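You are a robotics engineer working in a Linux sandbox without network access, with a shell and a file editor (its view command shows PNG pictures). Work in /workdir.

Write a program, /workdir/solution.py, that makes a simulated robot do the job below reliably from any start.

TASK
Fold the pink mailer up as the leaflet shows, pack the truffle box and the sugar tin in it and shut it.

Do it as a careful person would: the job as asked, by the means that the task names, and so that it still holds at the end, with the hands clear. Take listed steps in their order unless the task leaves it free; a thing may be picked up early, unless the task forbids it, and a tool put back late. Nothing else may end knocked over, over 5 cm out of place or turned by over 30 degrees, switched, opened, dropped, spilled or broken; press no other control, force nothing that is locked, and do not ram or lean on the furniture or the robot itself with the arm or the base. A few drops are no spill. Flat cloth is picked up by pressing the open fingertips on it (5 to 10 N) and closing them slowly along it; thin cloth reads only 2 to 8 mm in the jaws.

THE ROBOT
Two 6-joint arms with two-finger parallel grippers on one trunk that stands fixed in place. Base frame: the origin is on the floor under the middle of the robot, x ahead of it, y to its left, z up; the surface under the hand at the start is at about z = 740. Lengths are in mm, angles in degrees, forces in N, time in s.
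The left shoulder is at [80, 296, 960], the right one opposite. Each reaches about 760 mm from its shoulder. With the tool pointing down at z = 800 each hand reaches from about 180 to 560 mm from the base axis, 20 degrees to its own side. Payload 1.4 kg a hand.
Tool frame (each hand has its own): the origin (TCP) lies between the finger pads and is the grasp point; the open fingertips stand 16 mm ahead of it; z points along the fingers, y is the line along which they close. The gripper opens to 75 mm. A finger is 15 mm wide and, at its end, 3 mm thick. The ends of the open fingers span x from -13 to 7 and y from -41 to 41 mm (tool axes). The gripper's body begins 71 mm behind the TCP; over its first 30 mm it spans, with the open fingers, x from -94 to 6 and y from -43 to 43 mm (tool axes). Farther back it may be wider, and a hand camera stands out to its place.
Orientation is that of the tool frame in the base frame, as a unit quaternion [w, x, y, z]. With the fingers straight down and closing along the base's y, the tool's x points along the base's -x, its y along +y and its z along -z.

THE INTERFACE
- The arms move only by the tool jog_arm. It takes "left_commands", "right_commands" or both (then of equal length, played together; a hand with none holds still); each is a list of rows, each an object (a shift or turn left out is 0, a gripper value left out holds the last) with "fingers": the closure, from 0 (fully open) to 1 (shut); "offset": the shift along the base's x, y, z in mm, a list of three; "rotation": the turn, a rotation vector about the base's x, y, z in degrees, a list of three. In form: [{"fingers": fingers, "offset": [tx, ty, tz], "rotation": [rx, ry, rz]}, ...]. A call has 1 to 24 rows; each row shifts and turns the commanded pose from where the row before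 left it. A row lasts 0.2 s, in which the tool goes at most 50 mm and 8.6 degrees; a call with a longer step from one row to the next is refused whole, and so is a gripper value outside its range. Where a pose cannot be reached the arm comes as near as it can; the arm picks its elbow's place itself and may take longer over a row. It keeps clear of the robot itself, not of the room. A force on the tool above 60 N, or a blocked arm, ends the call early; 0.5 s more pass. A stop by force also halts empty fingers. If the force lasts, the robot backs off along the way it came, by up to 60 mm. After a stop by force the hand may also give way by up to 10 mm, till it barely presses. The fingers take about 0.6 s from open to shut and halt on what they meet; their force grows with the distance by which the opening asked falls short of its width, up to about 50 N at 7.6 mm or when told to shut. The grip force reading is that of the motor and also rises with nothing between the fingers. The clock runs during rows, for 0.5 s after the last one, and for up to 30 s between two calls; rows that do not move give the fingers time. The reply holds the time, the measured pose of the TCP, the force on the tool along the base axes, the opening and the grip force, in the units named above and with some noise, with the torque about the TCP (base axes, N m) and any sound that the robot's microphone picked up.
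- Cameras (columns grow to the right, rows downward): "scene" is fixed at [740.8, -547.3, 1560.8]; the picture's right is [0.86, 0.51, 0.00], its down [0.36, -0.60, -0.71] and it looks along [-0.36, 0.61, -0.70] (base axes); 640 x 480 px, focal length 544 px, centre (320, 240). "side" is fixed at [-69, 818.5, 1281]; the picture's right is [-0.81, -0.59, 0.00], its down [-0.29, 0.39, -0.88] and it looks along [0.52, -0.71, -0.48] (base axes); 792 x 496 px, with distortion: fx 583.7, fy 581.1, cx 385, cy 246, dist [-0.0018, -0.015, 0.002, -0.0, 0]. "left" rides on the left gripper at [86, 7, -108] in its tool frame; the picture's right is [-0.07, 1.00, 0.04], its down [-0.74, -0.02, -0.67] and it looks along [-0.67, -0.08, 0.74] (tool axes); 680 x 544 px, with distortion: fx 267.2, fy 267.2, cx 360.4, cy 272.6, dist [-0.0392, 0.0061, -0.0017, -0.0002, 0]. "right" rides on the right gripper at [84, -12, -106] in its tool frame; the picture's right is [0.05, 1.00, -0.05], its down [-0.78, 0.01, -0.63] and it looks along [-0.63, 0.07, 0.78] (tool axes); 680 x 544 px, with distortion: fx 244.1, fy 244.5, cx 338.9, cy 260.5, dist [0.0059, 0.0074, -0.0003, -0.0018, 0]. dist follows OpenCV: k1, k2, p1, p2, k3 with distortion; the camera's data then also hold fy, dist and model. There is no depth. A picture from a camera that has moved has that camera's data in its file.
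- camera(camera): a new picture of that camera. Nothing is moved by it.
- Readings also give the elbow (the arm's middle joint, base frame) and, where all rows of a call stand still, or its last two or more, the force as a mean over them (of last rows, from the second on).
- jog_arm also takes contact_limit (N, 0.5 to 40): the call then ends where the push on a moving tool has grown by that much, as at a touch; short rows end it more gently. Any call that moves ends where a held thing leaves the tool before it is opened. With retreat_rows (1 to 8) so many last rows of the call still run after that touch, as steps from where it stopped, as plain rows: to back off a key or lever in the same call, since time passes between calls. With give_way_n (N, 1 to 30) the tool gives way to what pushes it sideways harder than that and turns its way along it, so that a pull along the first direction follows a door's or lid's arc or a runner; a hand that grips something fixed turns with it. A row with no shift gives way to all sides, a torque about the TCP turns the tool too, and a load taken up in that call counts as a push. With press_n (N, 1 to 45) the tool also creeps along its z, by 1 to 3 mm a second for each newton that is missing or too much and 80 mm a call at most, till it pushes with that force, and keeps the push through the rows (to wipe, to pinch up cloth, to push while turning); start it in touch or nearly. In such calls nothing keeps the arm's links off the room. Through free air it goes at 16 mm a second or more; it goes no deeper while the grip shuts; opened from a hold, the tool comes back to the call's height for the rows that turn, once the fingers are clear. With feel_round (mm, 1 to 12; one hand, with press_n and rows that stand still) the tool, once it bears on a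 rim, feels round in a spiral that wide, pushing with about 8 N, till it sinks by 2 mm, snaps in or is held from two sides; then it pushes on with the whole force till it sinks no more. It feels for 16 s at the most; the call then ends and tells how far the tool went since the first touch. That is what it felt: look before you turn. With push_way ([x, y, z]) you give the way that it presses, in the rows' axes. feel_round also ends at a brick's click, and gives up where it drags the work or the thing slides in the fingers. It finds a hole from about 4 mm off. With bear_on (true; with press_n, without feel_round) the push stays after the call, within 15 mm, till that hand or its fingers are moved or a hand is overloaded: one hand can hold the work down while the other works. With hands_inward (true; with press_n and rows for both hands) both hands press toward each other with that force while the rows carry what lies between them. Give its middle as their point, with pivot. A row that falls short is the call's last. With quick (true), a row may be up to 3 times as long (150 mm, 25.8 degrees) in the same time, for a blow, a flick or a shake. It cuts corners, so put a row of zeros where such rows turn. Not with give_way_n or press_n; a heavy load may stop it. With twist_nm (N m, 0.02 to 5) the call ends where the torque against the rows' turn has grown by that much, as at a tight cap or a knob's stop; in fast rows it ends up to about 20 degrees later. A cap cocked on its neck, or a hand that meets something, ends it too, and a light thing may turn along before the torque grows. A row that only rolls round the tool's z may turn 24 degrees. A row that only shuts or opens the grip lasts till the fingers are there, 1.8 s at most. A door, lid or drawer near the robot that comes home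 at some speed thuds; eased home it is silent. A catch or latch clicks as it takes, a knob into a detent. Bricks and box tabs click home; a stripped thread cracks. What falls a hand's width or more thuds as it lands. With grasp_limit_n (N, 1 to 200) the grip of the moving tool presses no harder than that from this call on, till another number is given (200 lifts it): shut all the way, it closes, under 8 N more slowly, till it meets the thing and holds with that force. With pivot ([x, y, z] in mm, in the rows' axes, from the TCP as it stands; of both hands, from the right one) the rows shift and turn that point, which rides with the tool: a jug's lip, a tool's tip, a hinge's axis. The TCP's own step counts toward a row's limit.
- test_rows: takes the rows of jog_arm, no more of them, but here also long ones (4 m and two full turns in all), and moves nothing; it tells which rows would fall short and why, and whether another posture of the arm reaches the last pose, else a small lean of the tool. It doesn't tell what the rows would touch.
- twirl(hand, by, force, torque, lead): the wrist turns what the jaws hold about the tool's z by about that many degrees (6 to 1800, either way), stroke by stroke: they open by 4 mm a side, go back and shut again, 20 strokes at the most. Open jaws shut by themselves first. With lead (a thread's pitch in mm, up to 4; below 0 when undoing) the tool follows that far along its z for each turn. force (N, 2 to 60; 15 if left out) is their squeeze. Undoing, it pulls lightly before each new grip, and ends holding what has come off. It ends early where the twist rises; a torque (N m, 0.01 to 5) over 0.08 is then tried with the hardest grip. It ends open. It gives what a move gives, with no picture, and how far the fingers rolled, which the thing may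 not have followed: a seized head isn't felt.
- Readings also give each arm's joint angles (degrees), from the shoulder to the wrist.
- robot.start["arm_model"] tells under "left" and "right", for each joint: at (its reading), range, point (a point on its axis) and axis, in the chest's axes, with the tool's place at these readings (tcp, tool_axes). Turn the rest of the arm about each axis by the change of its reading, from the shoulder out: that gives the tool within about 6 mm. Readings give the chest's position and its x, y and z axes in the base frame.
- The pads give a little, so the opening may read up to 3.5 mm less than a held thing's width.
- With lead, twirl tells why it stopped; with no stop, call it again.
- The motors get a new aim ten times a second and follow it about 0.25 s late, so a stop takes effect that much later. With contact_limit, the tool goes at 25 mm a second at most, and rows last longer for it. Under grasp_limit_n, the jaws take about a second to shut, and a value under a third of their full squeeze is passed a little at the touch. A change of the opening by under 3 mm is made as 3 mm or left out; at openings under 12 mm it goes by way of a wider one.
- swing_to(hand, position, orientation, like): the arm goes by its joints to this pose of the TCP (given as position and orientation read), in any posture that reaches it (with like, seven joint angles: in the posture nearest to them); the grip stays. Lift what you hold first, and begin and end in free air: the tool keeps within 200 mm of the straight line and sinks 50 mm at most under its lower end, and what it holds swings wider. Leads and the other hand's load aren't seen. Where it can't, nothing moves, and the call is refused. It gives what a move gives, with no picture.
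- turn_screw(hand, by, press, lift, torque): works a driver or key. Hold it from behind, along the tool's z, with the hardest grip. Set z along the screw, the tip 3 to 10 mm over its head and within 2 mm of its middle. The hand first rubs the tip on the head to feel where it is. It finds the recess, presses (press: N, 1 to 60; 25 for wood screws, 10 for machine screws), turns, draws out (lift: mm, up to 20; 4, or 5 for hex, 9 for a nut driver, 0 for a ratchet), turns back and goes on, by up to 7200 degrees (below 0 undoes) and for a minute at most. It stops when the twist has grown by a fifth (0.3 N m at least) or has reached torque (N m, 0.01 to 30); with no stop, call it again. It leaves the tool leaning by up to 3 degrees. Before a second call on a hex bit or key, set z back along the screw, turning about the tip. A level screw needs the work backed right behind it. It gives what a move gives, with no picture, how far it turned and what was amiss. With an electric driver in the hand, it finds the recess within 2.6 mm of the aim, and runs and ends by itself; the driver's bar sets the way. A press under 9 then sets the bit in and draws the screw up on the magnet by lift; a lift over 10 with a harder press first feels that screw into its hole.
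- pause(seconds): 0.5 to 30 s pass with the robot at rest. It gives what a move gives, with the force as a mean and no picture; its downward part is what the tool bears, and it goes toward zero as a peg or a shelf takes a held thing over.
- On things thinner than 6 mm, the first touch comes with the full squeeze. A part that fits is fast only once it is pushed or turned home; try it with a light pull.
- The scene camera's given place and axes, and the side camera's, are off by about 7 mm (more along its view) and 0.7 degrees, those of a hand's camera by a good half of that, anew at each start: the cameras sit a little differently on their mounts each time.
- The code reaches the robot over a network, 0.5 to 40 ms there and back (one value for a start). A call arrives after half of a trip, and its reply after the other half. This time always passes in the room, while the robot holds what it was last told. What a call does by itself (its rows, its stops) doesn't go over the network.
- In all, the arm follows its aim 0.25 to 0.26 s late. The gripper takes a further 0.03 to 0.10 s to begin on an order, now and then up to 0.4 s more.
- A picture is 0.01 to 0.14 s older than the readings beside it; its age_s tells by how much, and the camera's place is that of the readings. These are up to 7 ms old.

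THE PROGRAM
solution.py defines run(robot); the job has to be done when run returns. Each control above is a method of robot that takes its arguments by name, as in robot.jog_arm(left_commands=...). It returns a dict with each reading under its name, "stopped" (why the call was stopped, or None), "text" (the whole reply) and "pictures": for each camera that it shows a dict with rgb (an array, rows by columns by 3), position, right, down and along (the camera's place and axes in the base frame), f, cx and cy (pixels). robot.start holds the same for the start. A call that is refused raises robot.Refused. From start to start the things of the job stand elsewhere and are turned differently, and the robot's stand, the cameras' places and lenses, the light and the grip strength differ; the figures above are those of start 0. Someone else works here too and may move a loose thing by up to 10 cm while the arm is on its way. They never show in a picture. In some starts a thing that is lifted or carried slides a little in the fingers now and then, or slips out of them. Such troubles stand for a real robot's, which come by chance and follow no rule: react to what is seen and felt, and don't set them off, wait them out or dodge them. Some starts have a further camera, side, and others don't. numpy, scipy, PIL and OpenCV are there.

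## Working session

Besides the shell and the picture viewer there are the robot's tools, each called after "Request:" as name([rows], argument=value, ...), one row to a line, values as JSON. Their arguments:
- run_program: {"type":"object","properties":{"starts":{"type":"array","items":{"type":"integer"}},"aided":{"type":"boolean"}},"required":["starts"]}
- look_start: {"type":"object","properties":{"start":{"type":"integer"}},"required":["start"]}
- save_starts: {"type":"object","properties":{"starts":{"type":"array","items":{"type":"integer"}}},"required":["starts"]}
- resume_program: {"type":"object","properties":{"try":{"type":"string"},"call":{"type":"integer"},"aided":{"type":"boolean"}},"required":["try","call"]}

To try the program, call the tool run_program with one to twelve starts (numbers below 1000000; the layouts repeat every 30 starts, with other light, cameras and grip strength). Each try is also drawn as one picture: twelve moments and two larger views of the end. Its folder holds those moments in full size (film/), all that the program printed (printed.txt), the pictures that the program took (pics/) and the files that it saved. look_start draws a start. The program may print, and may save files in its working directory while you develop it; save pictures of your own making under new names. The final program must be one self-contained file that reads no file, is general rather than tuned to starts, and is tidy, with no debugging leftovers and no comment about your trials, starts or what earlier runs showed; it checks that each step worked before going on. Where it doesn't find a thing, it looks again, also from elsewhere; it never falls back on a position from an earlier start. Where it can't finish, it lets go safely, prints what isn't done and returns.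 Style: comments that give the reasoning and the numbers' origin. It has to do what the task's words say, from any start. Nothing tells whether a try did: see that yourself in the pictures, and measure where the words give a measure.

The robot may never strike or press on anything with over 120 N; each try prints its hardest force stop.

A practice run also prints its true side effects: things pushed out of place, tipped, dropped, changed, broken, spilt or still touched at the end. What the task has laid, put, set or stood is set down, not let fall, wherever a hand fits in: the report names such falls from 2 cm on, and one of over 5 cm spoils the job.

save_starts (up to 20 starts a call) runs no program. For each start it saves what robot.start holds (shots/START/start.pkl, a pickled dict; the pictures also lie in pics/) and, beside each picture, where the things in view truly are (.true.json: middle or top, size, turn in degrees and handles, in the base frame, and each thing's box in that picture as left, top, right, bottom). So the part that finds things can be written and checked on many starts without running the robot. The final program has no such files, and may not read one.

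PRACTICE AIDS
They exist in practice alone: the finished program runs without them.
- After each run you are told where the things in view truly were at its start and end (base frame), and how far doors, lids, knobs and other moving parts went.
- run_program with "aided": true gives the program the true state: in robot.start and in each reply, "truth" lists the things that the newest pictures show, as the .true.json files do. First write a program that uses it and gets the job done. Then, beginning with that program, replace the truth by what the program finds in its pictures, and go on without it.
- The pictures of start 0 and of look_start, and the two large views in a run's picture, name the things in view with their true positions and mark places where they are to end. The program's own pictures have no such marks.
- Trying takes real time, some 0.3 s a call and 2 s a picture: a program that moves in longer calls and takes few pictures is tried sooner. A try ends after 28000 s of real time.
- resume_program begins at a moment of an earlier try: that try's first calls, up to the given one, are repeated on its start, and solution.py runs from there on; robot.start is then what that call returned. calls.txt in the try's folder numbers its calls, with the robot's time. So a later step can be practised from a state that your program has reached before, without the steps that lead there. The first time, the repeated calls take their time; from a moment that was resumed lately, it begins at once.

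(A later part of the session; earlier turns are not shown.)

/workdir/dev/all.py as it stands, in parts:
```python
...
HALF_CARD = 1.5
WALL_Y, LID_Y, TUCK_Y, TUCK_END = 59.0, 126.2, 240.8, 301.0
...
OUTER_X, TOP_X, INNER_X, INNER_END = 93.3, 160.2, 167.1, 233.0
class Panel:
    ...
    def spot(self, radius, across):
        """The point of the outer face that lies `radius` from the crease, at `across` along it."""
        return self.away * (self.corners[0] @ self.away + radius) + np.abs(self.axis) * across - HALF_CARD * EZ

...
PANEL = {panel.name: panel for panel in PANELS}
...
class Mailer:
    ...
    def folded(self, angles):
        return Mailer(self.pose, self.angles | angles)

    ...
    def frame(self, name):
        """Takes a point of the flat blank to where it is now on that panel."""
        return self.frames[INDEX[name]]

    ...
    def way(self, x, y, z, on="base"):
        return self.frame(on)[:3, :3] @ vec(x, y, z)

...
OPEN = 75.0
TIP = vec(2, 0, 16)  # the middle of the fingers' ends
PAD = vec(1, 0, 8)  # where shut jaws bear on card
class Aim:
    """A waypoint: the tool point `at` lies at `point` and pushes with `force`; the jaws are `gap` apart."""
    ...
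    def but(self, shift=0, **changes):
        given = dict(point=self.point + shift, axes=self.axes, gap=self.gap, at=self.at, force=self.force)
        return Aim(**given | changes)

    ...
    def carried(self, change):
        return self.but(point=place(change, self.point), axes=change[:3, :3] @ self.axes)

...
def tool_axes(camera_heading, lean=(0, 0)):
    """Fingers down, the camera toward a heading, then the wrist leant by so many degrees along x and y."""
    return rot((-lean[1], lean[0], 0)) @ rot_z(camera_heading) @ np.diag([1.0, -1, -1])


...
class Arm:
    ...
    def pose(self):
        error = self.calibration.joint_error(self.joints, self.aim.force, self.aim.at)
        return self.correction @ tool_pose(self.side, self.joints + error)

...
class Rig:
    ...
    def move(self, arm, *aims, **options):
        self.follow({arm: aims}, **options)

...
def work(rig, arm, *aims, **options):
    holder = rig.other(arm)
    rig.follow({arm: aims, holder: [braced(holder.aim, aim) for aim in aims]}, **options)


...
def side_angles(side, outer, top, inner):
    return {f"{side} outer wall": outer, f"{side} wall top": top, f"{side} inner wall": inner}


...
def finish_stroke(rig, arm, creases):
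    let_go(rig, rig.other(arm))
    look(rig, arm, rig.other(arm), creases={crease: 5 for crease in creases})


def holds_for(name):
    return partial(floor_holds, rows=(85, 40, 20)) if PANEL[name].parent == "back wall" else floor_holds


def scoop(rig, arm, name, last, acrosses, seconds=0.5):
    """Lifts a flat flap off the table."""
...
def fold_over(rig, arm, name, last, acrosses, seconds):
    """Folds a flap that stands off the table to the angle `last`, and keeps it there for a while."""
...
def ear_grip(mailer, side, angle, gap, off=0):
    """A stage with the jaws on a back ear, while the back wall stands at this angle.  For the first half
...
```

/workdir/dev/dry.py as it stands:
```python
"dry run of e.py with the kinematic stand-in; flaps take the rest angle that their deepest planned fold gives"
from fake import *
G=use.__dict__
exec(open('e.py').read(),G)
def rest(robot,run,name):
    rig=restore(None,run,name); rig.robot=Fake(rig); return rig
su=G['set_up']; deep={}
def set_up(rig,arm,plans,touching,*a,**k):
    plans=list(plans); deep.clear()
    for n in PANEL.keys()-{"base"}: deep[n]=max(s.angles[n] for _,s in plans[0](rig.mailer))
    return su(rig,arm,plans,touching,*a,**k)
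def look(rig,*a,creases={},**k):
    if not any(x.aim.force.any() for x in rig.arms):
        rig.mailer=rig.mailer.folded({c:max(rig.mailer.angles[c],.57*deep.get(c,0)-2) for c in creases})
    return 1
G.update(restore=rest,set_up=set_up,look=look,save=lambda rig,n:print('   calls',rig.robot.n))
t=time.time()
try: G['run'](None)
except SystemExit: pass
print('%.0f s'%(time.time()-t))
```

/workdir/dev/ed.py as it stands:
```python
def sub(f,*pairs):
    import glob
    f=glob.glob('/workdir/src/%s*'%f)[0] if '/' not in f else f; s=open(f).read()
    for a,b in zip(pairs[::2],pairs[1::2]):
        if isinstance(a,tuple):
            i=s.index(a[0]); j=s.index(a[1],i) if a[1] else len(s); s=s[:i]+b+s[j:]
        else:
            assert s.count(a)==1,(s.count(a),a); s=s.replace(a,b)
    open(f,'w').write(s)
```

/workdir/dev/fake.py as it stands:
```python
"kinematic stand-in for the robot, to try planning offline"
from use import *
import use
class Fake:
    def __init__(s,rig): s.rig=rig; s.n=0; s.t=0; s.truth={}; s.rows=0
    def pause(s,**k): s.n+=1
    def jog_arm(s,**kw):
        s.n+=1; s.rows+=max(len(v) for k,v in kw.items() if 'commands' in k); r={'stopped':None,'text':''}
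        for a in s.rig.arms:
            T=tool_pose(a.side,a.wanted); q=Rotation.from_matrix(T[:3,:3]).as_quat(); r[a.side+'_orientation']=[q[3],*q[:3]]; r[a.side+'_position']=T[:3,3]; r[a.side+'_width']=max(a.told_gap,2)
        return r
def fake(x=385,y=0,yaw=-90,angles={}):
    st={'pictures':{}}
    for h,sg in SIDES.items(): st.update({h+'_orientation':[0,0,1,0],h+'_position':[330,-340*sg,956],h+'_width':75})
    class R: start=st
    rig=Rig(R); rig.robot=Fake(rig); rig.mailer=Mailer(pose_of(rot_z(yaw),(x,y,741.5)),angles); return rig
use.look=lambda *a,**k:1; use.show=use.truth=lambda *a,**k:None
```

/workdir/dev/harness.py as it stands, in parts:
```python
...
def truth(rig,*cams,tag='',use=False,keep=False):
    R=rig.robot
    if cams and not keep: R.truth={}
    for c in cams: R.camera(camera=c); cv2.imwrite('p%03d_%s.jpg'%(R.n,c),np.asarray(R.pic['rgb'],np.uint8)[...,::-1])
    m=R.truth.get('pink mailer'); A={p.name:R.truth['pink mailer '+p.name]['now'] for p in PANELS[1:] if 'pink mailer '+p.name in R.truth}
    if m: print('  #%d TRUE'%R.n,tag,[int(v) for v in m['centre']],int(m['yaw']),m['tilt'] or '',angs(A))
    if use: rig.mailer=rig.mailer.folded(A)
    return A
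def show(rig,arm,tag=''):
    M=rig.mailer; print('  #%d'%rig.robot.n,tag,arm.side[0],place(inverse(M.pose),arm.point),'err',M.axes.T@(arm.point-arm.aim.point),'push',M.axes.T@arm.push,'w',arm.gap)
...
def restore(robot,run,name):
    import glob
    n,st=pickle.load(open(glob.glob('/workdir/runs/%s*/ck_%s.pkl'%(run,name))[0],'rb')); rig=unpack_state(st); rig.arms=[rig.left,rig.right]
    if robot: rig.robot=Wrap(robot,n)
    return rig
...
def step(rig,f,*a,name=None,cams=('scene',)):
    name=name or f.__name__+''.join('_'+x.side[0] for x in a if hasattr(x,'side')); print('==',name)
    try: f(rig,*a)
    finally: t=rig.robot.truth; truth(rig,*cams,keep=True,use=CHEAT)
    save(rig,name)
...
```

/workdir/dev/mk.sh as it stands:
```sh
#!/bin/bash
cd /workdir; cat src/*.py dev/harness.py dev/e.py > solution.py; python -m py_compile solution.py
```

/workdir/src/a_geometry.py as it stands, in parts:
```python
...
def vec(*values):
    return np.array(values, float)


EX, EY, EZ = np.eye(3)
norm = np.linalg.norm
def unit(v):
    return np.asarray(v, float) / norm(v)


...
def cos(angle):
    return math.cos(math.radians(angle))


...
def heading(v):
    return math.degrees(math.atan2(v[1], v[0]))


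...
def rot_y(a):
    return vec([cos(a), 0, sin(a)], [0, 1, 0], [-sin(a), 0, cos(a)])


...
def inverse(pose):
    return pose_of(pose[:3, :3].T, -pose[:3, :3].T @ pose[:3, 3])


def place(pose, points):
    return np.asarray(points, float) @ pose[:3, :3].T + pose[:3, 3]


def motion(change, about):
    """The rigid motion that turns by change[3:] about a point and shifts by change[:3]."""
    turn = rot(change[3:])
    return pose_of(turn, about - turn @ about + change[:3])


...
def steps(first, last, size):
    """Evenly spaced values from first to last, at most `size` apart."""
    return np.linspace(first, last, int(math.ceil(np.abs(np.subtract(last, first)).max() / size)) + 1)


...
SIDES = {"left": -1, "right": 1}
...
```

```bash
cd /workdir/dev
python - <<'E'
from ed import sub
sub('i_','''    scoop(rig, arm, f"{arm.side} inner wall", 95, [0, -15], 5)''','''    scoop(rig, arm, f"{arm.side} inner wall", 66, [0, -15], 6)''',
('    rig.move(arm, *(ear_grip(rig.mailer, arm.side, angle, 0)[0].but(force=-15','def roll_stroke'),
'''    rig.move(arm, *(ear_grip(rig.mailer, arm.side, angle, 0)[0].but(force=-12 * EZ) for angle in steps(48, 92, 6)))
    # With the ear on the base the wall leans in by 2 degrees, and the wings would be in the side walls' way.
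    upright = Aim(arm.point, arm.pose[:3, :3], 0, PAD, -5 * EZ)
    back = upright.carried(motion(np.r_[0, 0, 0, rig.mailer.way(-6, 0, 0)], rig.mailer.point(0, WALL_Y, 0)))
    rig.move(arm, upright, back, back.but(force=-8 * EZ))
    show(rig, arm)
    rig.mailer = rig.mailer.folded({"back wall": 88})


''',
('def roll_stroke','def roll_side'),
'''def roll_stroke(mailer, side, across, slant):
    """One finger pushes a side up till it leans on the front and back walls, and wipes it over the ears.  Of
    the two creases there, the one that gives first takes the whole bend; a push close above them makes that
    the lower one.  With the other finger behind the outer wall the hand then rolls the inner wall down."""
    walls = outer, top, name = list(side_angles(side, 0, 0, 0))
    sign, first = SIDES[side], vec(*(mailer.angles[wall] for wall in walls))

    def stage(angles, off=(0, 0)):
        state, fold = mailer.folded(side_angles(side, *angles)), angles[1] + angles[2]
        radius, lean = np.interp(fold, (50, 130, 160), (20, 36, 46)), np.interp(sum(angles), (80, 190, 270), (35, 28, 0))
        point = state.point(*PANEL[name].spot(radius + off[0], across) - off[1] * EZ, on=name)
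        behind = OUTER_X + HALF_CARD + np.interp(fold, (80, 100, 130), (25, 0, 2))
        gap = min(OPEN, (behind - sign * place(inverse(mailer.pose), point)[0]) / cos(lean)) if fold > 75 else OPEN
        push = np.interp(angles[1] - first[1], (0, 12, 45, 90), (0, 125, 125, 100)) / (radius + 5) * np.interp(fold, (130, 160), (1, 0))
        drag = push * np.interp(fold, (100, 130), (0.5, 0))
        force = state.way(*(push * EZ + drag * PANEL[name].away), on=name) - np.interp(fold, (100, 150), (0, 6)) * EZ
        return Aim(point, mailer.axes @ rot_y(sign * lean) @ tool_axes(-90, (0, -slant)), gap, (6, sign * gap / 2, 16), force), state

    corners = [first, vec(90, first[1] + 5, first[2] + 8), vec(90, 20, first[2] + 16), vec(90, 92, first[2] + 12), vec(90, 90, 90)]
    return [stage(first, (70, 18)), stage(first, (0, 18)), stage(first),
            *(stage(angles) for leg in zip(corners, corners[1:]) for angles in steps(*leg, 8)[1:])]


''')
E
cat > e.py <<'E'
CHEAT=True; VERBOSE=False
QUIET='lfe lbe rfe rbe'.split()
def main(robot):
    global CHUNK
    rig=restore(robot,'042_start21','crease_front_ear_r'); L,R=rig.arms
    def rep(): show(rig,R); truth(rig,'right')
    step(rig,crease_side,R)
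    step(rig,raise_side,R)
    step(rig,raise_back_wall,L)
    CHUNK=4; step(rig,roll_side,R); assert norm(R.point-R.aim.point)<25
    b=R.aim
    rig.move(R,b.but(point=place(b.pose,TIP),at=TIP,gap=0),rest=2); rep()
E
python dry.py; ./mk.sh
```

```text
== crease_side_r
   {'name': 'right inner wall', 'last': 66, 'across': 0, 'pitch': 0} [-20.   0.] [ 1.8  1.9 -9.7]
   calls 11
== raise_side_r
   {'side': 'right', 'last': 88, 'lean': 25, 'slant': 10} [-70.   0.] [ 4.3 -1.8 -8.8]
   calls 23
== raise_back_wall_l
   room 3
   ('0', '3 r rfe h(90,-116)') [0. 0.] [-3.   3.6 -8.8]
   {'side': 'left'} [0. 0.] [-3.   3.6 -8.8]
   calls 37
== roll_side_r
   {'side': 'right', 'across': 20, 'slant': 42} [-89.7  19.3] [ 0.   6.2 -7.9]
   calls 45
3 s
```

Request:
resume_program(try="042_start21", call=145, aided=true)

```text
start 21: the program ran to its end; ended at 411 s after 72 calls; force stops 0; side effects: gift left back ear is still touched; gift right side is still touched; gift right inner is still touched; gift right roll is still touched; picture: runs/047_start21/film.png
truly, at the start (base frame, mm): pink mailer middle [382.0, 38.0, 747.0], turned -86.0 degrees; truffle box middle [544.0, 301.0, 755.0], turned 23.0 degrees; pink mailer inside top [386.0, 38.0, 748.0], turned -86.0 degrees; sugar tin middle [346.0, -356.0, 754.0], turned 160.0 degrees; pink mailer right front ear middle [300.0, -85.0, 747.0], turned to -0.0 degrees (shut 90.0, open 0.0); pink mailer right wall top middle [394.0, -126.0, 746.0], turned to 0.0 degrees (shut 90.0, open 0.0); pink mailer right outer wall middle [392.0, -89.0, 747.0], turned to -0.0 degrees (shut 90.0, open 0.0); pink mailer right inner wall middle [397.0, -162.0, 746.0], turned to 0.0 degrees (shut 90.0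, open 0.0); copper post middle [259.0, 445.0, 776.0], turned 49.0 degrees; copper post middle [250.0, 502.0, 776.0], turned -23.0 degrees; copper post middle [292.0, 380.0, 776.0], turned -50.0 degrees; pink mailer front wall middle [290.0, 30.0, 747.0], turned to 0.0 degrees (shut 90.0, open 0.0); copper post middle [254.0, 605.0, 776.0], turned -49.0 degrees; pink mailer right back ear middle [482.0, -71.0, 747.0], turned to -0.0 degrees (shut 90.0, open 0.0); pink mailer back wall middle [474.0, 45.0, 747.0], turned to 0.0 degrees (shut 90.0, open 0.0); napkin holder middle [477.0, 493.0, 760.0], turned -79.0 degrees
truly, at the end (base frame, mm): pink mailer middle [386.0, 35.0, 747.0], turned -84.0 degrees; truffle box middle [544.0, 301.0, 755.0], turned 23.0 degrees; pink mailer inside top [390.0, 36.0, 748.0], turned -84.0 degrees; sugar tin middle [346.0, -356.0, 754.0], turned 160.0 degrees; pink mailer right outer wall middle [396.0, -57.0, 780.0], turned to 90.4 degrees (shut 90.0, open 0.0); pink mailer right inner wall middle [395.0, -51.0, 784.0], turned to 122.8 degrees (shut 90.0, open 0.0); pink mailer left back ear middle [410.0, 128.0, 780.0], turned to 89.6 degrees (shut 90.0, open 0.0); pink mailer right back ear middle [429.0, -51.0, 780.0], turned to 89.9 degrees (shut 90.0, open 0.0); pink mailer right front ear middle [358.0, -58.0, 782.0], turned to 90.0 degrees (shut 90.0, open 0.0); pink mailer right wall top middle [395.0, -54.0, 815.0], turned to 56.6 degrees (shut 90.0, open 0.0); pink mailer left outer wall middle [372.0, 161.0, 747.0], turned to 0.0 degrees (shut 90.0, open 0.0); pink mailer left front ear middle [309.0, 144.0, 778.0], turned to -1.3 degrees (shut 90.0, open 0.0); pink mailer left wall top middle [368.0, 198.0, 747.0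], turned to 0.1 degrees (shut 90.0, open 0.0); pink mailer back wall middle [446.0, 42.0, 780.0], turned to 87.5 degrees (shut 90.0, open 0.0); pink mailer left lid wing middle [438.0, 149.0, 871.0], turned to 0.6 degrees (shut 90.0, open 0.0); pink mailer front wall middle [322.0, 28.0, 779.0], turned to 81.4 degrees (shut 90.0, open 0.0)
truly, parts that move: pink mailer right front ear turns from 90 (shut) to 0 (open) degrees: -0 at the start, -1.5 to 149.4 on the way, 90 at the end; pink mailer right wall top turns from 90 (shut) to 0 (open) degrees: 0 at the start, 0 to 56.6 on the way, 56.6 at the end; pink mailer right outer wall turns from 90 (shut) to 0 (open) degrees: -0 at the start, -0 to 90.7 on the way, 90.4 at the end; pink mailer right inner wall turns from 90 (shut) to 0 (open) degrees: 0 at the start, 0 to 130.1 on the way, 122.8 at the end; pink mailer front wall turns from 90 (shut) to 0 (open) degrees: 0 at the start, 0 to 81.4 on the way, 81.4 at the end; pink mailer right back ear turns from 90 (shut) to 0 (open) degrees: -0 at the start, -0 to 92.7 on the way, 89.9 at the end; pink mailer back wall turns from 90 (shut) to 0 (open) degrees: 0 at the start, 0 to 92.3 on the way, 87.5 at the end; pink mailer left back ear turns from 90 (shut) to 0 (open) degrees: 93.2 at the start, 89.2 to 93.2 on the way, 89.6 at the end
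ease_side_r
   {'name': 'right inner wall', 'last': 66, 'across': 0, 'pitch': 0} [-20.   0.] [ 1.8  1.9 -9.7]
  #153  r [233.8  -1.2  -1. ] err [ 0.8 -1.2  1.7] push [-7.7  0.2 -3.9] w 36.6
  #161 TRUE  [384, 37, 746] -84  fw=80 rwt=2 riw=28
CK crease_side_r call 161 t 324
== raise_side_r
   {'side': 'right', 'last': 88, 'lean': 25, 'slant': 10} [-45.   0.] [ 5.9  2.6 -7.7]
  #178 TRUE  [384, 36, 747] -84  fw=80 row=50 rwt=3 riw=26
CK raise_side_r call 178 t 354
== raise_back_wall_l
   room 3
   ('0', '3 r rfe h(90,-116)') [0. 0.] [-3.   3.6 -8.8]
   {'side': 'left'} [0. 0.] [-3.   3.6 -8.8]
  #192  l [-90.9  37.4  46.9] err [-0.9 -9.8 -2.7] push [-0.5 -0.4 -7.4] w 2.6
  #193 TRUE  [384, 36, 746] -84  fw=80 bw=54 tf=-1
  #195  l [-89.5  16.8  28.4] err [-1.5  0.  -0.5] push [ 0.2 -0.2 -7.7] w 2.6
  #196 TRUE  [384, 36, 746] -84  fw=80 bw=87 tf=-1 row=50
CK raise_back_wall_l call 196 t 390
== roll_side_r
   {'side': 'right', 'across': 20, 'slant': 42} [-88.   16.8] [ 0.1  6.1 -7.9]
  #199  r [132.8  19.5  83.6] err [-0.5 -0.5  0.7] push [-0.6  0.2 -0.5] w 75.0
  #200 TRUE  [384, 36, 746] -84  bw=87 row=62 rwt=3 riw=26
  #201  r [76.7 17.6 91.7] err [-3.1 -2.4  2.3] push [-2.3  0.8 -1.7] w 74.9
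  #202 TRUE  [384, 36, 747] -84  bw=87 row=90 rwt=9 riw=39
  #203  r [57.  15.1 81.7] err [-7.7 -4.9  2.3] push [-1.   0.1 -3.2] w 62.9
  #204 TRUE  [384, 36, 746] -84  bw=87 row=90 rwt=17 riw=64
  #205  r [61.5 12.6 51.8] err [ 5.1 -7.4 -9.5] push [ 0.2 -0.7 -2. ] w 42.1
  #206 TRUE  [384, 36, 746] -84  bw=87 row=90 rwt=16 riw=116
  #207  r [64.2 13.2 31.7] err [ 4.9 -6.8 -7.6] push [ 1.3  0.4 -5.4] w 39.4
  #208 TRUE  [384, 36, 746] -84  fw=80 bw=87 row=90 rwt=18 riw=130
   stopped in row 4 (right hand): the held thing left the tool; the commanded pose is now the measured one [-0.5, -0.1, -0.7] [0.6, 0.0, 0.1]
  #210  r [75.4 11.7 15.2] err [ 1.7 -8.3 -7.3] push [ 0.2  0.5 -4.9] w 22.0
  #211 TRUE  [385, 36, 746] -84  fw=81 bw=87 row=90 rwt=43 riw=123
   stopped in row 2 (right hand): the held thing left the tool; the commanded pose is now the measured one [0.0, 0.3, 0.5] [0.7, 0.0, -1.0]
  #213  r [86.3 11.7 13.7] err [ 1.4 -8.3 -7.2] push [ 0.7 -0.  -4. ] w 11.2
  #214 TRUE  [386, 35, 746] -84  fw=81 bw=88 row=90 rwt=55 riw=122
  #215 TRUE  [386, 35, 746] -84  fw=81 bw=88 row=90 rwt=55 riw=122
CK roll_side_r call 215 t 410
  #216  r [92.7 14.4 16.2] err [ 1.8 -8.6 -7.3] push [ 0.5 -0.  -4.3] w 8.3
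  #217 TRUE  [386, 35, 747] -84  fw=81 bw=88 row=90 rwt=57 riw=123
```

```bash
cd /workdir/dev; python - <<'E'
from ed import sub
sub('i_',
('        radius, lean = np.interp(fold, (50, 130, 160)','        point = state.point(*PANEL[name].spot(radius + off[0]'),
'''        radius, lean = np.interp(fold, (110, 130, 160), (8, 20, 46)), np.interp(sum(angles), (80, 190, 270), (35, 28, 0))
''',
('        push = np.interp(angles[1] - first[1]','        return Aim(point, mailer.axes @ rot_y(sign * lean) @ tool_axes(-90, (0, -slant)), gap'),
'''        inward = np.interp(angles[0] + angles[1] - first[1], (first[0], 95, 107, 150, 175), (0, 1.5, 3.5, 2, 0))
        down = np.interp(angles[1] - first[1], (0, 5, 17, 60), (0, 1, 7, 5))
        force = mailer.way(-sign * inward, 0, -down)
''',
'np.interp(fold, (80, 100, 130), (25, 0, 2))','np.interp(fold, (100, 130, 150), (40, 10, 2))','if fold > 75 else OPEN','if fold > 95 else OPEN')
E
cat > e.py <<'E'
CHEAT=True; VERBOSE=False
QUIET='lfe lbe rfe rbe'.split()
def main(robot):
    global CHUNK
    rig=restore(robot,'047_start21','raise_back_wall_l'); L,R=rig.arms
    def rep(): show(rig,R); truth(rig,'right')
    CHUNK=3; step(rig,roll_side,R); assert norm(R.point-R.aim.point)<25
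    b=R.aim
    rig.move(R,b.but(point=place(b.pose,TIP),at=TIP,gap=0),rest=2); rep()
E
python dry.py; ./mk.sh
```

```text
== roll_side_r
   {'side': 'right', 'across': 20, 'slant': 42} [-88.   16.8] [ 0.1  6.1 -7.9]
   calls 10
0 s
```

Request:
resume_program(try="047_start21", call=196, aided=true)

```text
start 21: the program ran to its end; ended at 408 s after 23 calls; force stops 0; side effects: gift left back ear is still touched; gift right side is still touched; gift right inner is still touched; picture: runs/048_start21/film.png
truly, at the start (base frame, mm): pink mailer middle [382.0, 38.0, 747.0], turned -86.0 degrees; truffle box middle [544.0, 301.0, 755.0], turned 23.0 degrees; pink mailer inside top [386.0, 38.0, 748.0], turned -86.0 degrees; sugar tin middle [346.0, -356.0, 754.0], turned 160.0 degrees; pink mailer right front ear middle [300.0, -85.0, 747.0], turned to -0.0 degrees (shut 90.0, open 0.0); pink mailer right wall top middle [394.0, -126.0, 746.0], turned to 0.0 degrees (shut 90.0, open 0.0); pink mailer right outer wall middle [392.0, -89.0, 747.0], turned to -0.0 degrees (shut 90.0, open 0.0); pink mailer right inner wall middle [397.0, -162.0, 746.0], turned to 0.0 degrees (shut 90.0, open 0.0); copper post middle [259.0, 445.0, 776.0], turned 49.0 degrees; copper post middle [250.0, 502.0, 776.0], turned -23.0 degrees; copper post middle [292.0, 380.0, 776.0], turned -50.0 degrees; pink mailer front wall middle [290.0, 30.0, 747.0], turned to 0.0 degrees (shut 90.0, open 0.0); copper post middle [254.0, 605.0, 776.0], turned -49.0 degrees; pink mailer right back ear middle [482.0, -71.0, 747.0], turned to -0.0 degrees (shut 90.0, open 0.0); pink mailer back wall middle [474.0, 45.0, 747.0], turned to 0.0 degrees (shut 90.0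, open 0.0); napkin holder middle [477.0, 493.0, 760.0], turned -79.0 degrees
truly, at the end (base frame, mm): pink mailer middle [384.0, 36.0, 746.0], turned -84.0 degrees; truffle box middle [544.0, 301.0, 755.0], turned 23.0 degrees; pink mailer inside top [388.0, 37.0, 748.0], turned -84.0 degrees; sugar tin middle [346.0, -356.0, 754.0], turned 160.0 degrees; pink mailer right outer wall middle [394.0, -56.0, 780.0], turned to 90.2 degrees (shut 90.0, open 0.0); pink mailer right inner wall middle [394.0, -50.0, 783.0], turned to 114.9 degrees (shut 90.0, open 0.0); pink mailer left back ear middle [409.0, 129.0, 780.0], turned to 90.1 degrees (shut 90.0, open 0.0); pink mailer right back ear middle [428.0, -49.0, 780.0], turned to 89.7 degrees (shut 90.0, open 0.0); pink mailer right wall top middle [394.0, -53.0, 815.0], turned to 64.9 degrees (shut 90.0, open 0.0); pink mailer right front ear middle [357.0, -57.0, 782.0], turned to 89.9 degrees (shut 90.0, open 0.0); pink mailer left outer wall middle [371.0, 163.0, 747.0], turned to 0.0 degrees (shut 90.0, open 0.0); pink mailer left front ear middle [308.0, 145.0, 778.0], turned to -1.3 degrees (shut 90.0, open 0.0); pink mailer left wall top middle [367.0, 199.0, 747.0], turned to 0.1 degrees (shut 90.0, open 0.0); pink mailer back wall middle [445.0, 43.0, 780.0], turned to 86.8 degrees (shut 90.0, open 0.0); pink mailer left lid wing middle [439.0, 150.0, 871.0], turned to 0.6 degrees (shut 90.0, open 0.0); pink mailer front wall middle [321.0, 30.0, 779.0], turned to 81.6 degrees (shut 90.0, open 0.0)
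truly, parts that move: pink mailer right front ear turns from 90 (shut) to 0 (open) degrees: -0 at the start, -0 to 96.6 on the way, 89.9 at the end; pink mailer right wall top turns from 90 (shut) to 0 (open) degrees: 0 at the start, 0 to 65.9 on the way, 64.9 at the end; pink mailer right outer wall turns from 90 (shut) to 0 (open) degrees: -0 at the start, -0 to 91.3 on the way, 90.2 at the end; pink mailer right inner wall turns from 90 (shut) to 0 (open) degrees: 0 at the start, 0 to 114.9 on the way, 114.9 at the end; pink mailer front wall turns from 90 (shut) to 0 (open) degrees: 0 at the start, 0 to 81.6 on the way, 81.6 at the end; pink mailer right back ear turns from 90 (shut) to 0 (open) degrees: -0 at the start, -0 to 115.6 on the way, 89.7 at the end; pink mailer back wall turns from 90 (shut) to 0 (open) degrees: 0 at the start, 0 to 92.3 on the way, 86.8 at the end; pink mailer left outer wall turns from 90 (shut) to 0 (open) degrees: -0 at the start, -0 to -0 on the way, 0 at the end
== roll_side_r
   {'side': 'right', 'across': 20, 'slant': 42} [-88.   16.8] [ 0.1  6.1 -7.9]
  #199  r [144.5  19.4  64.2] err [ 1.2 -0.6 -0.1] push [-1.4  1.1 -1.6] w 75.0
  #200 TRUE  [384, 36, 746] -84  bw=87 row=52 rwt=4 riw=26
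  #201  r [111.4  19.8  77.9] err [ 0.1 -0.2 -1.2] push [ 0.  -1.2  0. ] w 75.0
  #202 TRUE  [384, 36, 746] -84  bw=87 row=78 rwt=4 riw=26
  #203  r [90.1 19.2 77.8] err [ 3.9 -0.8 -1.9] push [-5.4  2.2 -7.1] w 75.0
  #204 TRUE  [385, 36, 746] -84  bw=87 row=91 rwt=14 riw=40
  #205  r [86.4 20.  76.9] err [4.6 0.  1.2] push [ -7.1   3.2 -10.4] w 75.0
  #206 TRUE  [385, 36, 746] -84  bw=86 row=91 rwt=28 riw=42
  #207  r [74.6 20.2 74.8] err [-4.6  0.2  4.4] push [-1.1 -0.3 -5.1] w 63.1
  #208 TRUE  [385, 36, 746] -84  bw=87 row=91 rwt=38 riw=53
  #209  r [71.7 21.  62.9] err [-0.7  1.   2.5] push [-0.8  0.4 -5.9] w 42.1
  #210 TRUE  [385, 36, 746] -84  bw=87 row=90 rwt=63 riw=60
  #211  r [66.3 14.6 35. ] err [ 0.1 -5.4 -6. ] push [ 1.5 -1.6 -2. ] w 36.2
  #212 TRUE  [385, 36, 746] -84  bw=87 row=88 rwt=66 riw=83
  #213  r [74.7 12.3 17.6] err [ 1.  -7.7 -5. ] push [ 0.3  0.6 -4.8] w 21.1
  #214 TRUE  [385, 36, 746] -84  fw=81 bw=87 row=89 rwt=64 riw=104
  #215  r [85.1 11.8 15.6] err [ 0.2 -8.2 -5.3] push [ 0.6  0.7 -4.2] w 10.6
  #216 TRUE  [384, 36, 746] -84  fw=81 bw=87 row=90 rwt=65 riw=113
  #217 TRUE  [384, 36, 746] -84  fw=81 bw=87 row=90 rwt=65 riw=113
CK roll_side_r call 217 t 406
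  #218  r [91.9 15.1 18.2] err [ 1.1 -7.9 -5.4] push [ 0.4  0.7 -4.4] w 8.4
  #219 TRUE  [384, 36, 746] -84  fw=82 bw=87 row=90 rwt=65 riw=115
```

```bash
cd /workdir/dev; python - <<'E'
from ed import sub
sub('i_',
'(0, 1.5, 3.5, 2, 0))','(0, 1.5, 3.5, 1.5, 0))',
'(0, 5, 17, 60), (0, 1, 7, 5))','(0, 5, 17, 60), (0, 1, 7, 11)) * np.interp(fold, (135, 150), (1, 0.6))',
'np.interp(fold, (110, 130, 160), (8, 20, 46))','np.interp(fold, (130, 160), (9, 46))',
'np.interp(fold, (100, 130, 150), (40, 10, 2))','np.interp(fold, (100, 135, 150), (60, 20, 2))')
E
python dry.py; ./mk.sh
```

```text
== roll_side_r
   {'side': 'right', 'across': 20, 'slant': 42} [-88.   16.8] [ 0.1  6.1 -7.9]
   calls 10
0 s
```

Request:
resume_program(try="047_start21", call=196, aided=true)

```text
start 21: the program ran to its end; ended at 408 s after 23 calls; force stops 0; side effects: gift left back ear is still touched; gift right side is still touched; gift right inner is still touched; gift right roll is still touched; picture: runs/049_start21/film.png
truly, at the start (base frame, mm): pink mailer middle [382.0, 38.0, 747.0], turned -86.0 degrees; truffle box middle [544.0, 301.0, 755.0], turned 23.0 degrees; pink mailer inside top [386.0, 38.0, 748.0], turned -86.0 degrees; sugar tin middle [346.0, -356.0, 754.0], turned 160.0 degrees; pink mailer right front ear middle [300.0, -85.0, 747.0], turned to -0.0 degrees (shut 90.0, open 0.0); pink mailer right wall top middle [394.0, -126.0, 746.0], turned to 0.0 degrees (shut 90.0, open 0.0); pink mailer right outer wall middle [392.0, -89.0, 747.0], turned to -0.0 degrees (shut 90.0, open 0.0); pink mailer right inner wall middle [397.0, -162.0, 746.0], turned to 0.0 degrees (shut 90.0, open 0.0); copper post middle [259.0, 445.0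, 776.0], turned 49.0 degrees; copper post middle [250.0, 502.0, 776.0], turned -23.0 degrees; copper post middle [292.0, 380.0, 776.0], turned -50.0 degrees; pink mailer front wall middle [290.0, 30.0, 747.0], turned to 0.0 degrees (shut 90.0, open 0.0); copper post middle [254.0, 605.0, 776.0], turned -49.0 degrees; pink mailer right back ear middle [482.0, -71.0, 747.0], turned to -0.0 degrees (shut 90.0, open 0.0); pink mailer back wall middle [474.0, 45.0, 747.0], turned to 0.0 degrees (shut 90.0, open 0.0); napkin holder middle [477.0, 493.0, 760.0], turned -79.0 degrees
truly, at the end (base frame, mm): pink mailer middle [385.0, 36.0, 746.0], turned -84.0 degrees; truffle box middle [544.0, 301.0, 755.0], turned 23.0 degrees; pink mailer inside top [389.0, 36.0, 748.0], turned -84.0 degrees; sugar tin middle [346.0, -356.0, 754.0], turned 160.0 degrees; pink mailer right outer wall middle [395.0, -57.0, 780.0], turned to 90.1 degrees (shut 90.0, open 0.0); pink mailer right inner wall middle [394.0, -51.0, 783.0], turned to 114.6 degrees (shut 90.0, open 0.0); pink mailer left back ear middle [409.0, 129.0, 780.0], turned to 89.7 degrees (shut 90.0, open 0.0); pink mailer right front ear middle [357.0, -58.0, 782.0], turned to 89.8 degrees (shut 90.0, open 0.0); pink mailer right back ear middle [429.0, -50.0, 780.0], turned to 89.7 degrees (shut 90.0, open 0.0); pink mailer right wall top middle [394.0, -54.0, 815.0], turned to 65.3 degrees (shut 90.0, open 0.0); pink mailer left outer wall middle [371.0, 162.0, 747.0], turned to 0.0 degrees (shut 90.0, open 0.0); pink mailer left front ear middle [308.0, 144.0, 778.0], turned to -1.3 degrees (shut 90.0, open 0.0); pink mailer left wall top middle [366.0, 198.0, 747.0], turned to 0.1 degrees (shut 90.0, open 0.0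); pink mailer back wall middle [445.0, 42.0, 780.0], turned to 87.1 degrees (shut 90.0, open 0.0); pink mailer front wall middle [321.0, 29.0, 779.0], turned to 82.1 degrees (shut 90.0, open 0.0); pink mailer left lid wing middle [438.0, 149.0, 871.0], turned to 0.6 degrees (shut 90.0, open 0.0)
truly, parts that move: pink mailer right front ear turns from 90 (shut) to 0 (open) degrees: -0 at the start, -0 to 94.6 on the way, 89.8 at the end; pink mailer right wall top turns from 90 (shut) to 0 (open) degrees: 0 at the start, 0 to 72.5 on the way, 65.3 at the end; pink mailer right outer wall turns from 90 (shut) to 0 (open) degrees: -0 at the start, -0 to 91 on the way, 90.1 at the end; pink mailer right inner wall turns from 90 (shut) to 0 (open) degrees: 0 at the start, 0 to 114.6 on the way, 114.6 at the end; pink mailer front wall turns from 90 (shut) to 0 (open) degrees: 0 at the start, 0 to 82.1 on the way, 82.1 at the end; pink mailer right back ear turns from 90 (shut) to 0 (open) degrees: -0 at the start, -0 to 106 on the way, 89.7 at the end; pink mailer back wall turns from 90 (shut) to 0 (open) degrees: 0 at the start, 0 to 87.1 on the way, 87.1 at the end; pink mailer left back ear turns from 90 (shut) to 0 (open) degrees: 90.2 at the start, 89.7 to 90.9 on the way, 89.7 at the end
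== roll_side_r
   {'side': 'right', 'across': 20, 'slant': 42} [-88.   16.8] [ 0.1  6.1 -7.9]
  #199  r [144.5  19.7  66.2] err [ 1.  -0.3  0.9] push [-1.2  1.  -1.4] w 75.0
  #200 TRUE  [384, 36, 746] -84  bw=87 row=52 rwt=3 riw=26
  #201  r [110.9  19.8  79.5] err [-0.1 -0.2 -0.5] push [-0.2 -0.8 -0. ] w 75.0
  #202 TRUE  [384, 36, 746] -84  bw=87 row=78 rwt=3 riw=26
  #203  r [89.5 18.9 78.7] err [ 4.1 -1.1 -1.6] push [-5.3  2.2 -6.4] w 74.9
  #204 TRUE  [385, 36, 746] -84  bw=87 row=91 rwt=14 riw=40
  #205  r [84.6 20.7 77. ] err [3.9 0.7 1.1] push [ -5.6   2.  -11.2] w 75.0
  #206 TRUE  [385, 36, 746] -84  bw=87 row=91 rwt=38 riw=45
  #207  r [80.3 21.  70.6] err [2.1 1.  0.4] push [ -2.3   0.2 -10.8] w 75.0
  #208 TRUE  [385, 36, 746] -84  bw=87 row=91 rwt=66 riw=50
  #209  r [77.9 18.4 60.9] err [-0.2 -1.6 -3.1] push [ 1.1 -1.4 -8.9] w 53.8
  #210 TRUE  [385, 36, 746] -84  bw=87 row=88 rwt=72 riw=68
  #211  r [75.7  1.7 23.8] err [  6.2 -18.3 -21.8] push [ 3.1 -2.9 -0.2] w 34.6
  #212 TRUE  [384, 36, 746] -84  fw=81 bw=87 row=89 rwt=66 riw=101
  #213  r [77.7 -0.7 11. ] err [  4.  -20.7 -11.6] push [ 0.   3.4 -8.3] w 23.2
  #214 TRUE  [384, 36, 746] -84  fw=81 bw=87 row=90 rwt=64 riw=107
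  #215  r [86.   0.7 10.1] err [  1.1 -19.3 -10.8] push [ 0.9  2.7 -6.7] w 12.2
  #216 TRUE  [385, 35, 746] -84  fw=82 bw=87 row=90 rwt=65 riw=112
  #217 TRUE  [385, 35, 746] -84  fw=82 bw=87 row=90 rwt=65 riw=112
CK roll_side_r call 217 t 406
  #218  r [92.2  3.9 12.8] err [  1.4 -19.1 -10.8] push [ 0.8  2.8 -6.6] w 8.5
  #219 TRUE  [385, 36, 746] -84  fw=82 bw=87 row=90 rwt=65 riw=115
```

```bash
cd /workdir/dev
cat > e.py <<'E'
CHEAT=True; VERBOSE=False
def main(robot):
    global CHUNK
    rig=restore(robot,'024_start21','cal'); L,R=rig.arms; arm=R; name='front wall'
    acrosses = [x * arm.sign for x in (26, 50)]
    step(rig,lambda rig:scoop(rig, arm, "front wall", 45, acrosses),name='scoop')
    plans = (partial(fold_stroke, arm=arm, name=name, last=150, across=across, pitch=pitch)
             for pitch in (20, 35, 5) for across in acrosses[::-1])
    aims = set_up(rig, arm, plans, [name], holds_for(name))
    deepest = max(k for k, aim in enumerate(aims) if aim.force.any())
    work(rig, arm, *aims[:deepest + 1], speed=12)
    show(rig,arm); truth(rig,'right')
    a=arm.aim
    for f in (8,16,24,32):
        rig.move(arm,a.but(force=a.force+f*unit(a.force*.5-EZ*norm(a.force)))); show(rig,arm); truth(rig,'right')
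    rig.robot.pause(seconds=10); truth(rig,'right','scene','left')
    work(rig, arm, *aims[deepest + 1:], speed=20)
    finish_stroke(rig, arm, [name]); truth(rig)
E
python dry.py; ./mk.sh; ls ../runs/024_start21/ck*; grep -n "fw=1" ../runs/03[4-8]_start21/printed.txt | head -20
```

```text
== scoop
   {'name': 'front wall', 'last': 45, 'across': 26, 'pitch': 16} [-45.  24.] [ 5.9 -2.4 -7.7]
   calls 11
   {'name': 'front wall', 'last': 150, 'across': 50, 'pitch': 35} [-20.  33.] [ 5.9 -2.7 -7.7]
5 s
../runs/024_start21/ck_cal.pkl
../runs/024_start21/ck_fw.pkl
../runs/024_start21/ck_lbe.pkl
../runs/024_start21/ck_rbe.pkl
../runs/034_start21/printed.txt:9:  #66 TRUE  [382, 38, 746] -86  fw=14
../runs/034_start21/printed.txt:21:  #85 TRUE  [382, 38, 746] -85  fw=10
../runs/034_start21/printed.txt:29:  #93 TRUE  [383, 37, 746] -85  fw=109
../runs/034_start21/printed.txt:31:  #95 TRUE  [383, 37, 746] -85  fw=134
../runs/034_start21/printed.txt:33:  #97 TRUE  [383, 37, 746] -85  fw=140 lfe=-10 rfe=-10
../runs/034_start21/printed.txt:35:  #99 TRUE  [383, 37, 746] -85  fw=146 lfe=-24 rfe=-24
../runs/034_start21/printed.txt:36:  #101 TRUE  [383, 37, 746] -85  fw=146 lfe=-25 rfe=-25
../runs/038_start21/printed.txt:7:  #73 TRUE  [384, 36, 746] -84  fw=136 lfe=-2 rfe=-2
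```

Request:
resume_program(try="024_start21", call=53, aided=true)

```text
start 21: the program ran to its end; ended at 166 s after 39 calls; force stops 0; side effects: none; picture: runs/050_start21/film.png
truly, at the start (base frame, mm): pink mailer middle [382.0, 38.0, 747.0], turned -86.0 degrees; truffle box middle [544.0, 301.0, 755.0], turned 23.0 degrees; pink mailer inside top [386.0, 38.0, 748.0], turned -86.0 degrees; sugar tin middle [346.0, -356.0, 754.0], turned 160.0 degrees; pink mailer right front ear middle [300.0, -85.0, 747.0], turned to -0.0 degrees (shut 90.0, open 0.0); pink mailer right wall top middle [394.0, -126.0, 746.0], turned to 0.0 degrees (shut 90.0, open 0.0); pink mailer right outer wall middle [392.0, -89.0, 747.0], turned to -0.0 degrees (shut 90.0, open 0.0); pink mailer right inner wall middle [397.0, -162.0, 746.0], turned to 0.0 degrees (shut 90.0, open 0.0); copper post middle [259.0, 445.0, 776.0], turned 49.0 degrees; copper post middle [250.0, 502.0, 776.0], turned -23.0 degrees; copper post middle [292.0, 380.0, 776.0], turned -50.0 degrees; pink mailer front wall middle [290.0, 30.0, 747.0], turned to 0.0 degrees (shut 90.0, open 0.0); copper post middle [254.0, 605.0, 776.0], turned -49.0 degrees; pink mailer right back ear middle [482.0, -71.0, 747.0], turned to -0.0 degrees (shut 90.0, open 0.0); pink mailer back wall middle [474.0, 45.0, 747.0], turned to 0.0 degrees (shut 90.0, open 0.0); napkin holder middle [477.0, 493.0, 760.0], turned -79.0 degrees
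truly, at the end (base frame, mm): pink mailer middle [382.0, 38.0, 746.0], turned -85.0 degrees; truffle box middle [544.0, 301.0, 755.0], turned 23.0 degrees; pink mailer inside top [386.0, 38.0, 748.0], turned -85.0 degrees; sugar tin middle [346.0, -356.0, 754.0], turned 160.0 degrees; pink mailer left outer wall middle [372.0, 164.0, 747.0], turned to 0.0 degrees (shut 90.0, open 0.0); pink mailer left back ear middle [464.0, 161.0, 747.0], turned to 0.0 degrees (shut 90.0, open 0.0); pink mailer front wall middle [327.0, 33.0, 779.0], turned to 96.8 degrees (shut 90.0, open 0.0); pink mailer right front ear middle [317.0, -76.0, 781.0], turned to -45.1 degrees (shut 90.0, open 0.0); pink mailer back wall middle [474.0, 45.0, 747.0], turned to 0.0 degrees (shut 90.0, open 0.0); pink mailer left wall top middle [369.0, 201.0, 747.0], turned to 0.0 degrees (shut 90.0, open 0.0); pink mailer left front ear middle [300.0, 140.0, 781.0], turned to -45.1 degrees (shut 90.0, open 0.0); pink mailer right outer wall middle [392.0, -89.0, 747.0], turned to 0.0 degrees (shut 90.0, open 0.0); pink mailer left inner wall middle [366.0, 237.0, 747.0], turned to -0.0 degrees (shut 90.0, open 0.0); pink mailer left lid wing middle [557.0, 159.0, 747.0], turned to 0.0 degrees (shut 90.0, open 0.0); pink mailer right wall top middle [395.0, -126.0, 747.0], turned to 0.0 degrees (shut 90.0, open 0.0); pink mailer lid middle [565.0, 52.0, 747.0], turned to -0.0 degrees (shut 90.0, open 0.0)
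truly, parts that move: pink mailer right front ear turns from 90 (shut) to 0 (open) degrees: -0 at the start, -78.9 to -0 on the way, -45.1 at the end; pink mailer right wall top turns from 90 (shut) to 0 (open) degrees: 0 at the start, 0 to 0 on the way, 0 at the end; pink mailer right outer wall turns from 90 (shut) to 0 (open) degrees: -0 at the start, -0 to -0 on the way, 0 at the end; pink mailer right inner wall turns from 90 (shut) to 0 (open) degrees: 0 at the start, 0 to 0 on the way, 0 at the end; pink mailer front wall turns from 90 (shut) to 0 (open) degrees: 0 at the start, 0 to 161.9 on the way, 96.8 at the end; pink mailer right back ear turns from 90 (shut) to 0 (open) degrees: -0 at the start, -0 to -0 on the way, 0 at the end; pink mailer back wall turns from 90 (shut) to 0 (open) degrees: 0 at the start, 0 to 0 on the way, 0 at the end; pink mailer left inner wall turns from 90 (shut) to 0 (open) degrees: -0 at the start, -0 to -0 on the way, -0 at the end
== scoop
   {'name': 'front wall', 'last': 45, 'across': 26, 'pitch': 16} [-45.  24.] [ 5.9 -2.4 -7.7]
  #61  r [  27.9 -128.1   -1.4] err [ 1.9 -2.6  0.6] push [-0.2 13.3 -2.6] w 37.2
  #69 TRUE  [382, 38, 746] -85  fw=21
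CK scoop call 69 t 135
   {'name': 'front wall', 'last': 150, 'across': 50, 'pitch': 20} [-70.  33.] [ 6.1 -2.1 -7.7]
  #75  r [ 44.9 -18.   36.5] err [-5.1 -2.8  9.5] push [-0.6  3.2 -7.4] w 36.2
  #76 TRUE  [382, 38, 746] -85  fw=138 lfe=-5 rfe=-5
  #77  r [ 44.  -14.2  34.1] err [-6.   1.   7.1] push [ -0.1   3.6 -13. ] w 36.1
  #78 TRUE  [382, 38, 746] -85  fw=143 lfe=-16 rfe=-16
  #79  r [ 43.1 -10.3  31.3] err [-6.9  4.8  4.2] push [  0.3   4.1 -18.5] w 36.0
  #80 TRUE  [382, 38, 746] -85  fw=148 lfe=-29 rfe=-29
  #81  r [42.2 -4.3 22.5] err [-7.8 10.9 -4.5] push [  1.6   3.5 -20.4] w 35.8
  #82 TRUE  [382, 38, 746] -85  fw=160 lfe=-72 rfe=-72
  #83  r [43.4 -5.  19.3] err [-6.6 10.1 -7.7] push [  1.8   4.6 -26.4] w 35.9
  #84 TRUE  [382, 38, 746] -85  fw=162 lfe=-79 rfe=-79
  #88 TRUE  [382, 38, 746] -85  fw=162 lfe=-79 rfe=-79
  #92 TRUE  [382, 38, 746] -85  fw=97 lfe=-45 rfe=-45
```

```bash
cd /workdir; ls runs | tr '\n' ' '; for d in runs/0[23]*_start1; do echo $d; grep TRUE $d/printed.txt | tail -12; done | cut -c1-110 | tail -60
```

```text
003_start7 004_start7 005_start7 006_start7 007_start7 008_start7 009_start7 010_start7 011_start7 012_start7 013_start21 013_start7 014_start7 015_start7 016_start7 017_start7 018_start7 019_start7 020_start21 021_start21 022_start21 023_start21 024_start1 024_start21 025_start21 026_start21 027_start21 028_start21 029_start21 030_start21 031_start21 032_start21 033_start21 034_start21 035_start21 036_start21 037_start21 038_start21 039_start21 040_start21 041_start21 042_start21 043_start21 044_start21 045_start21 046_start21 047_start21 048_start21 049_start21 050_start21 runs/024_start1
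  #62 TRUE  [375, 32, 742] -112  
  #66 TRUE  [375, 32, 742] -112  
  #76 TRUE  [375, 32, 742] -112  rbe=167
  #90 TRUE  [375, 32, 742] -112  lbe=172 rbe=83
  #94 TRUE  [375, 32, 742] -112  lbe=89 rbe=83
```

```bash
cd /workdir/dev
python - <<'E'
from ed import sub
sub('i_',
'''    work(rig, arm, *aims[:deepest + 1], speed=12)
    rig.robot.pause(seconds=seconds)
    show(rig, arm); truth(rig, arm.side)
''','''    work(rig, arm, *aims[:deepest + 1], speed=12)
    # Beyond 135 degrees the front wall's ears meet the sides, and each degree takes about a newton more.
    while (missing := last - rig.mailer.angle_to(name, arm.point)) > 1 and arm.aim.force[2] > -35:
        rig.move(arm, arm.aim.but(force=arm.aim.force - max(missing, 2) * EZ))
    rig.robot.pause(seconds=seconds)
    show(rig, arm); truth(rig, arm.side)
''','"front wall", 142,','"front wall", 149,')
sub('b_','''    def lying(self):''','''    def angle_to(self, name, point):
        """The angle at which a flap would reach this point."""
        panel = PANEL[name]
        offset = place(inverse(self.frame(panel.parent)), point) - panel.corners[0]
        return heading((offset @ panel.away, offset[2]))

    def lying(self):''')
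E
cat > e.py <<'E'
CHEAT=True; VERBOSE=False
def main(robot):
    global CHUNK
    rig=restore(robot,'050_start21','scoop'); L,R=rig.arms; arm=R; name='front wall'
    step(rig,lambda rig:fold_over(rig, arm, "front wall", 149, [26,50], 10),name='fw')
    step(rig,crease_back_ear,L); step(rig,crease_back_ear,R)
    step(rig,crease_front_ear,R); step(rig,crease_side,R); step(rig,raise_side,R); step(rig,raise_back_wall,L)
    def rep(): show(rig,R); truth(rig,'right')
    CHUNK=3; step(rig,roll_side,R); assert norm(R.point-R.aim.point)<25
    b=R.aim
    rig.move(R,b.but(point=place(b.pose,TIP),at=TIP,gap=0),rest=2); rep()
E
python dry.py; ./mk.sh
```

```text
== fw
   {'name': 'front wall', 'last': 149, 'across': 50, 'pitch': 20} [-70.  33.] [ 6.1 -2.1 -7.7]
   calls 24
== crease_back_ear_l
   {'name': 'left back ear', 'last': 50, 'across': 85, 'pitch': 0} [ 0. 85.] [-4.6  0.8 -8.8]
   {'name': 'left back ear', 'last': 160, 'across': 85, 'pitch': 20} [70. 85.] [-2.3  4.1 -8.8]
   calls 59
== crease_back_ear_r
   {'name': 'right back ear', 'last': 50, 'across': 85, 'pitch': 0} [ 0. 85.] [ 4.7  0.6 -8.8]
   {'name': 'right back ear', 'last': 160, 'across': 85, 'pitch': 20} [-20.  40.] [ 5.8  2.8 -7.7]
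   calls 94
== crease_front_ear_r
   {'name': 'right front ear', 'last': 150, 'radius': 40, 'across': -100, 'slant': 15, 'camera_side': -1} [-130.    0.] [ 4.6 -1.1 -8.8]
   calls 103
== crease_side_r
   {'name': 'right inner wall', 'last': 66, 'across': 0, 'pitch': 0} [20.  0.] [ 1.9  1.8 -9.7]
   calls 114
== raise_side_r
   {'side': 'right', 'last': 88, 'lean': 25, 'slant': 10} [-70.   0.] [ 4.4 -1.7 -8.8]
   calls 126
== raise_back_wall_l
   room 4
   ('0', '4 r rfe h(90,-116)') [0. 0.] [-3.1  3.5 -8.8]
   {'side': 'left'} [0. 0.] [-3.1  3.5 -8.8]
   calls 140
== roll_side_r
   {'side': 'right', 'across': 20, 'slant': 42} [-89.7  19.3] [ 0.   6.2 -7.9]
   calls 150
7 s
```

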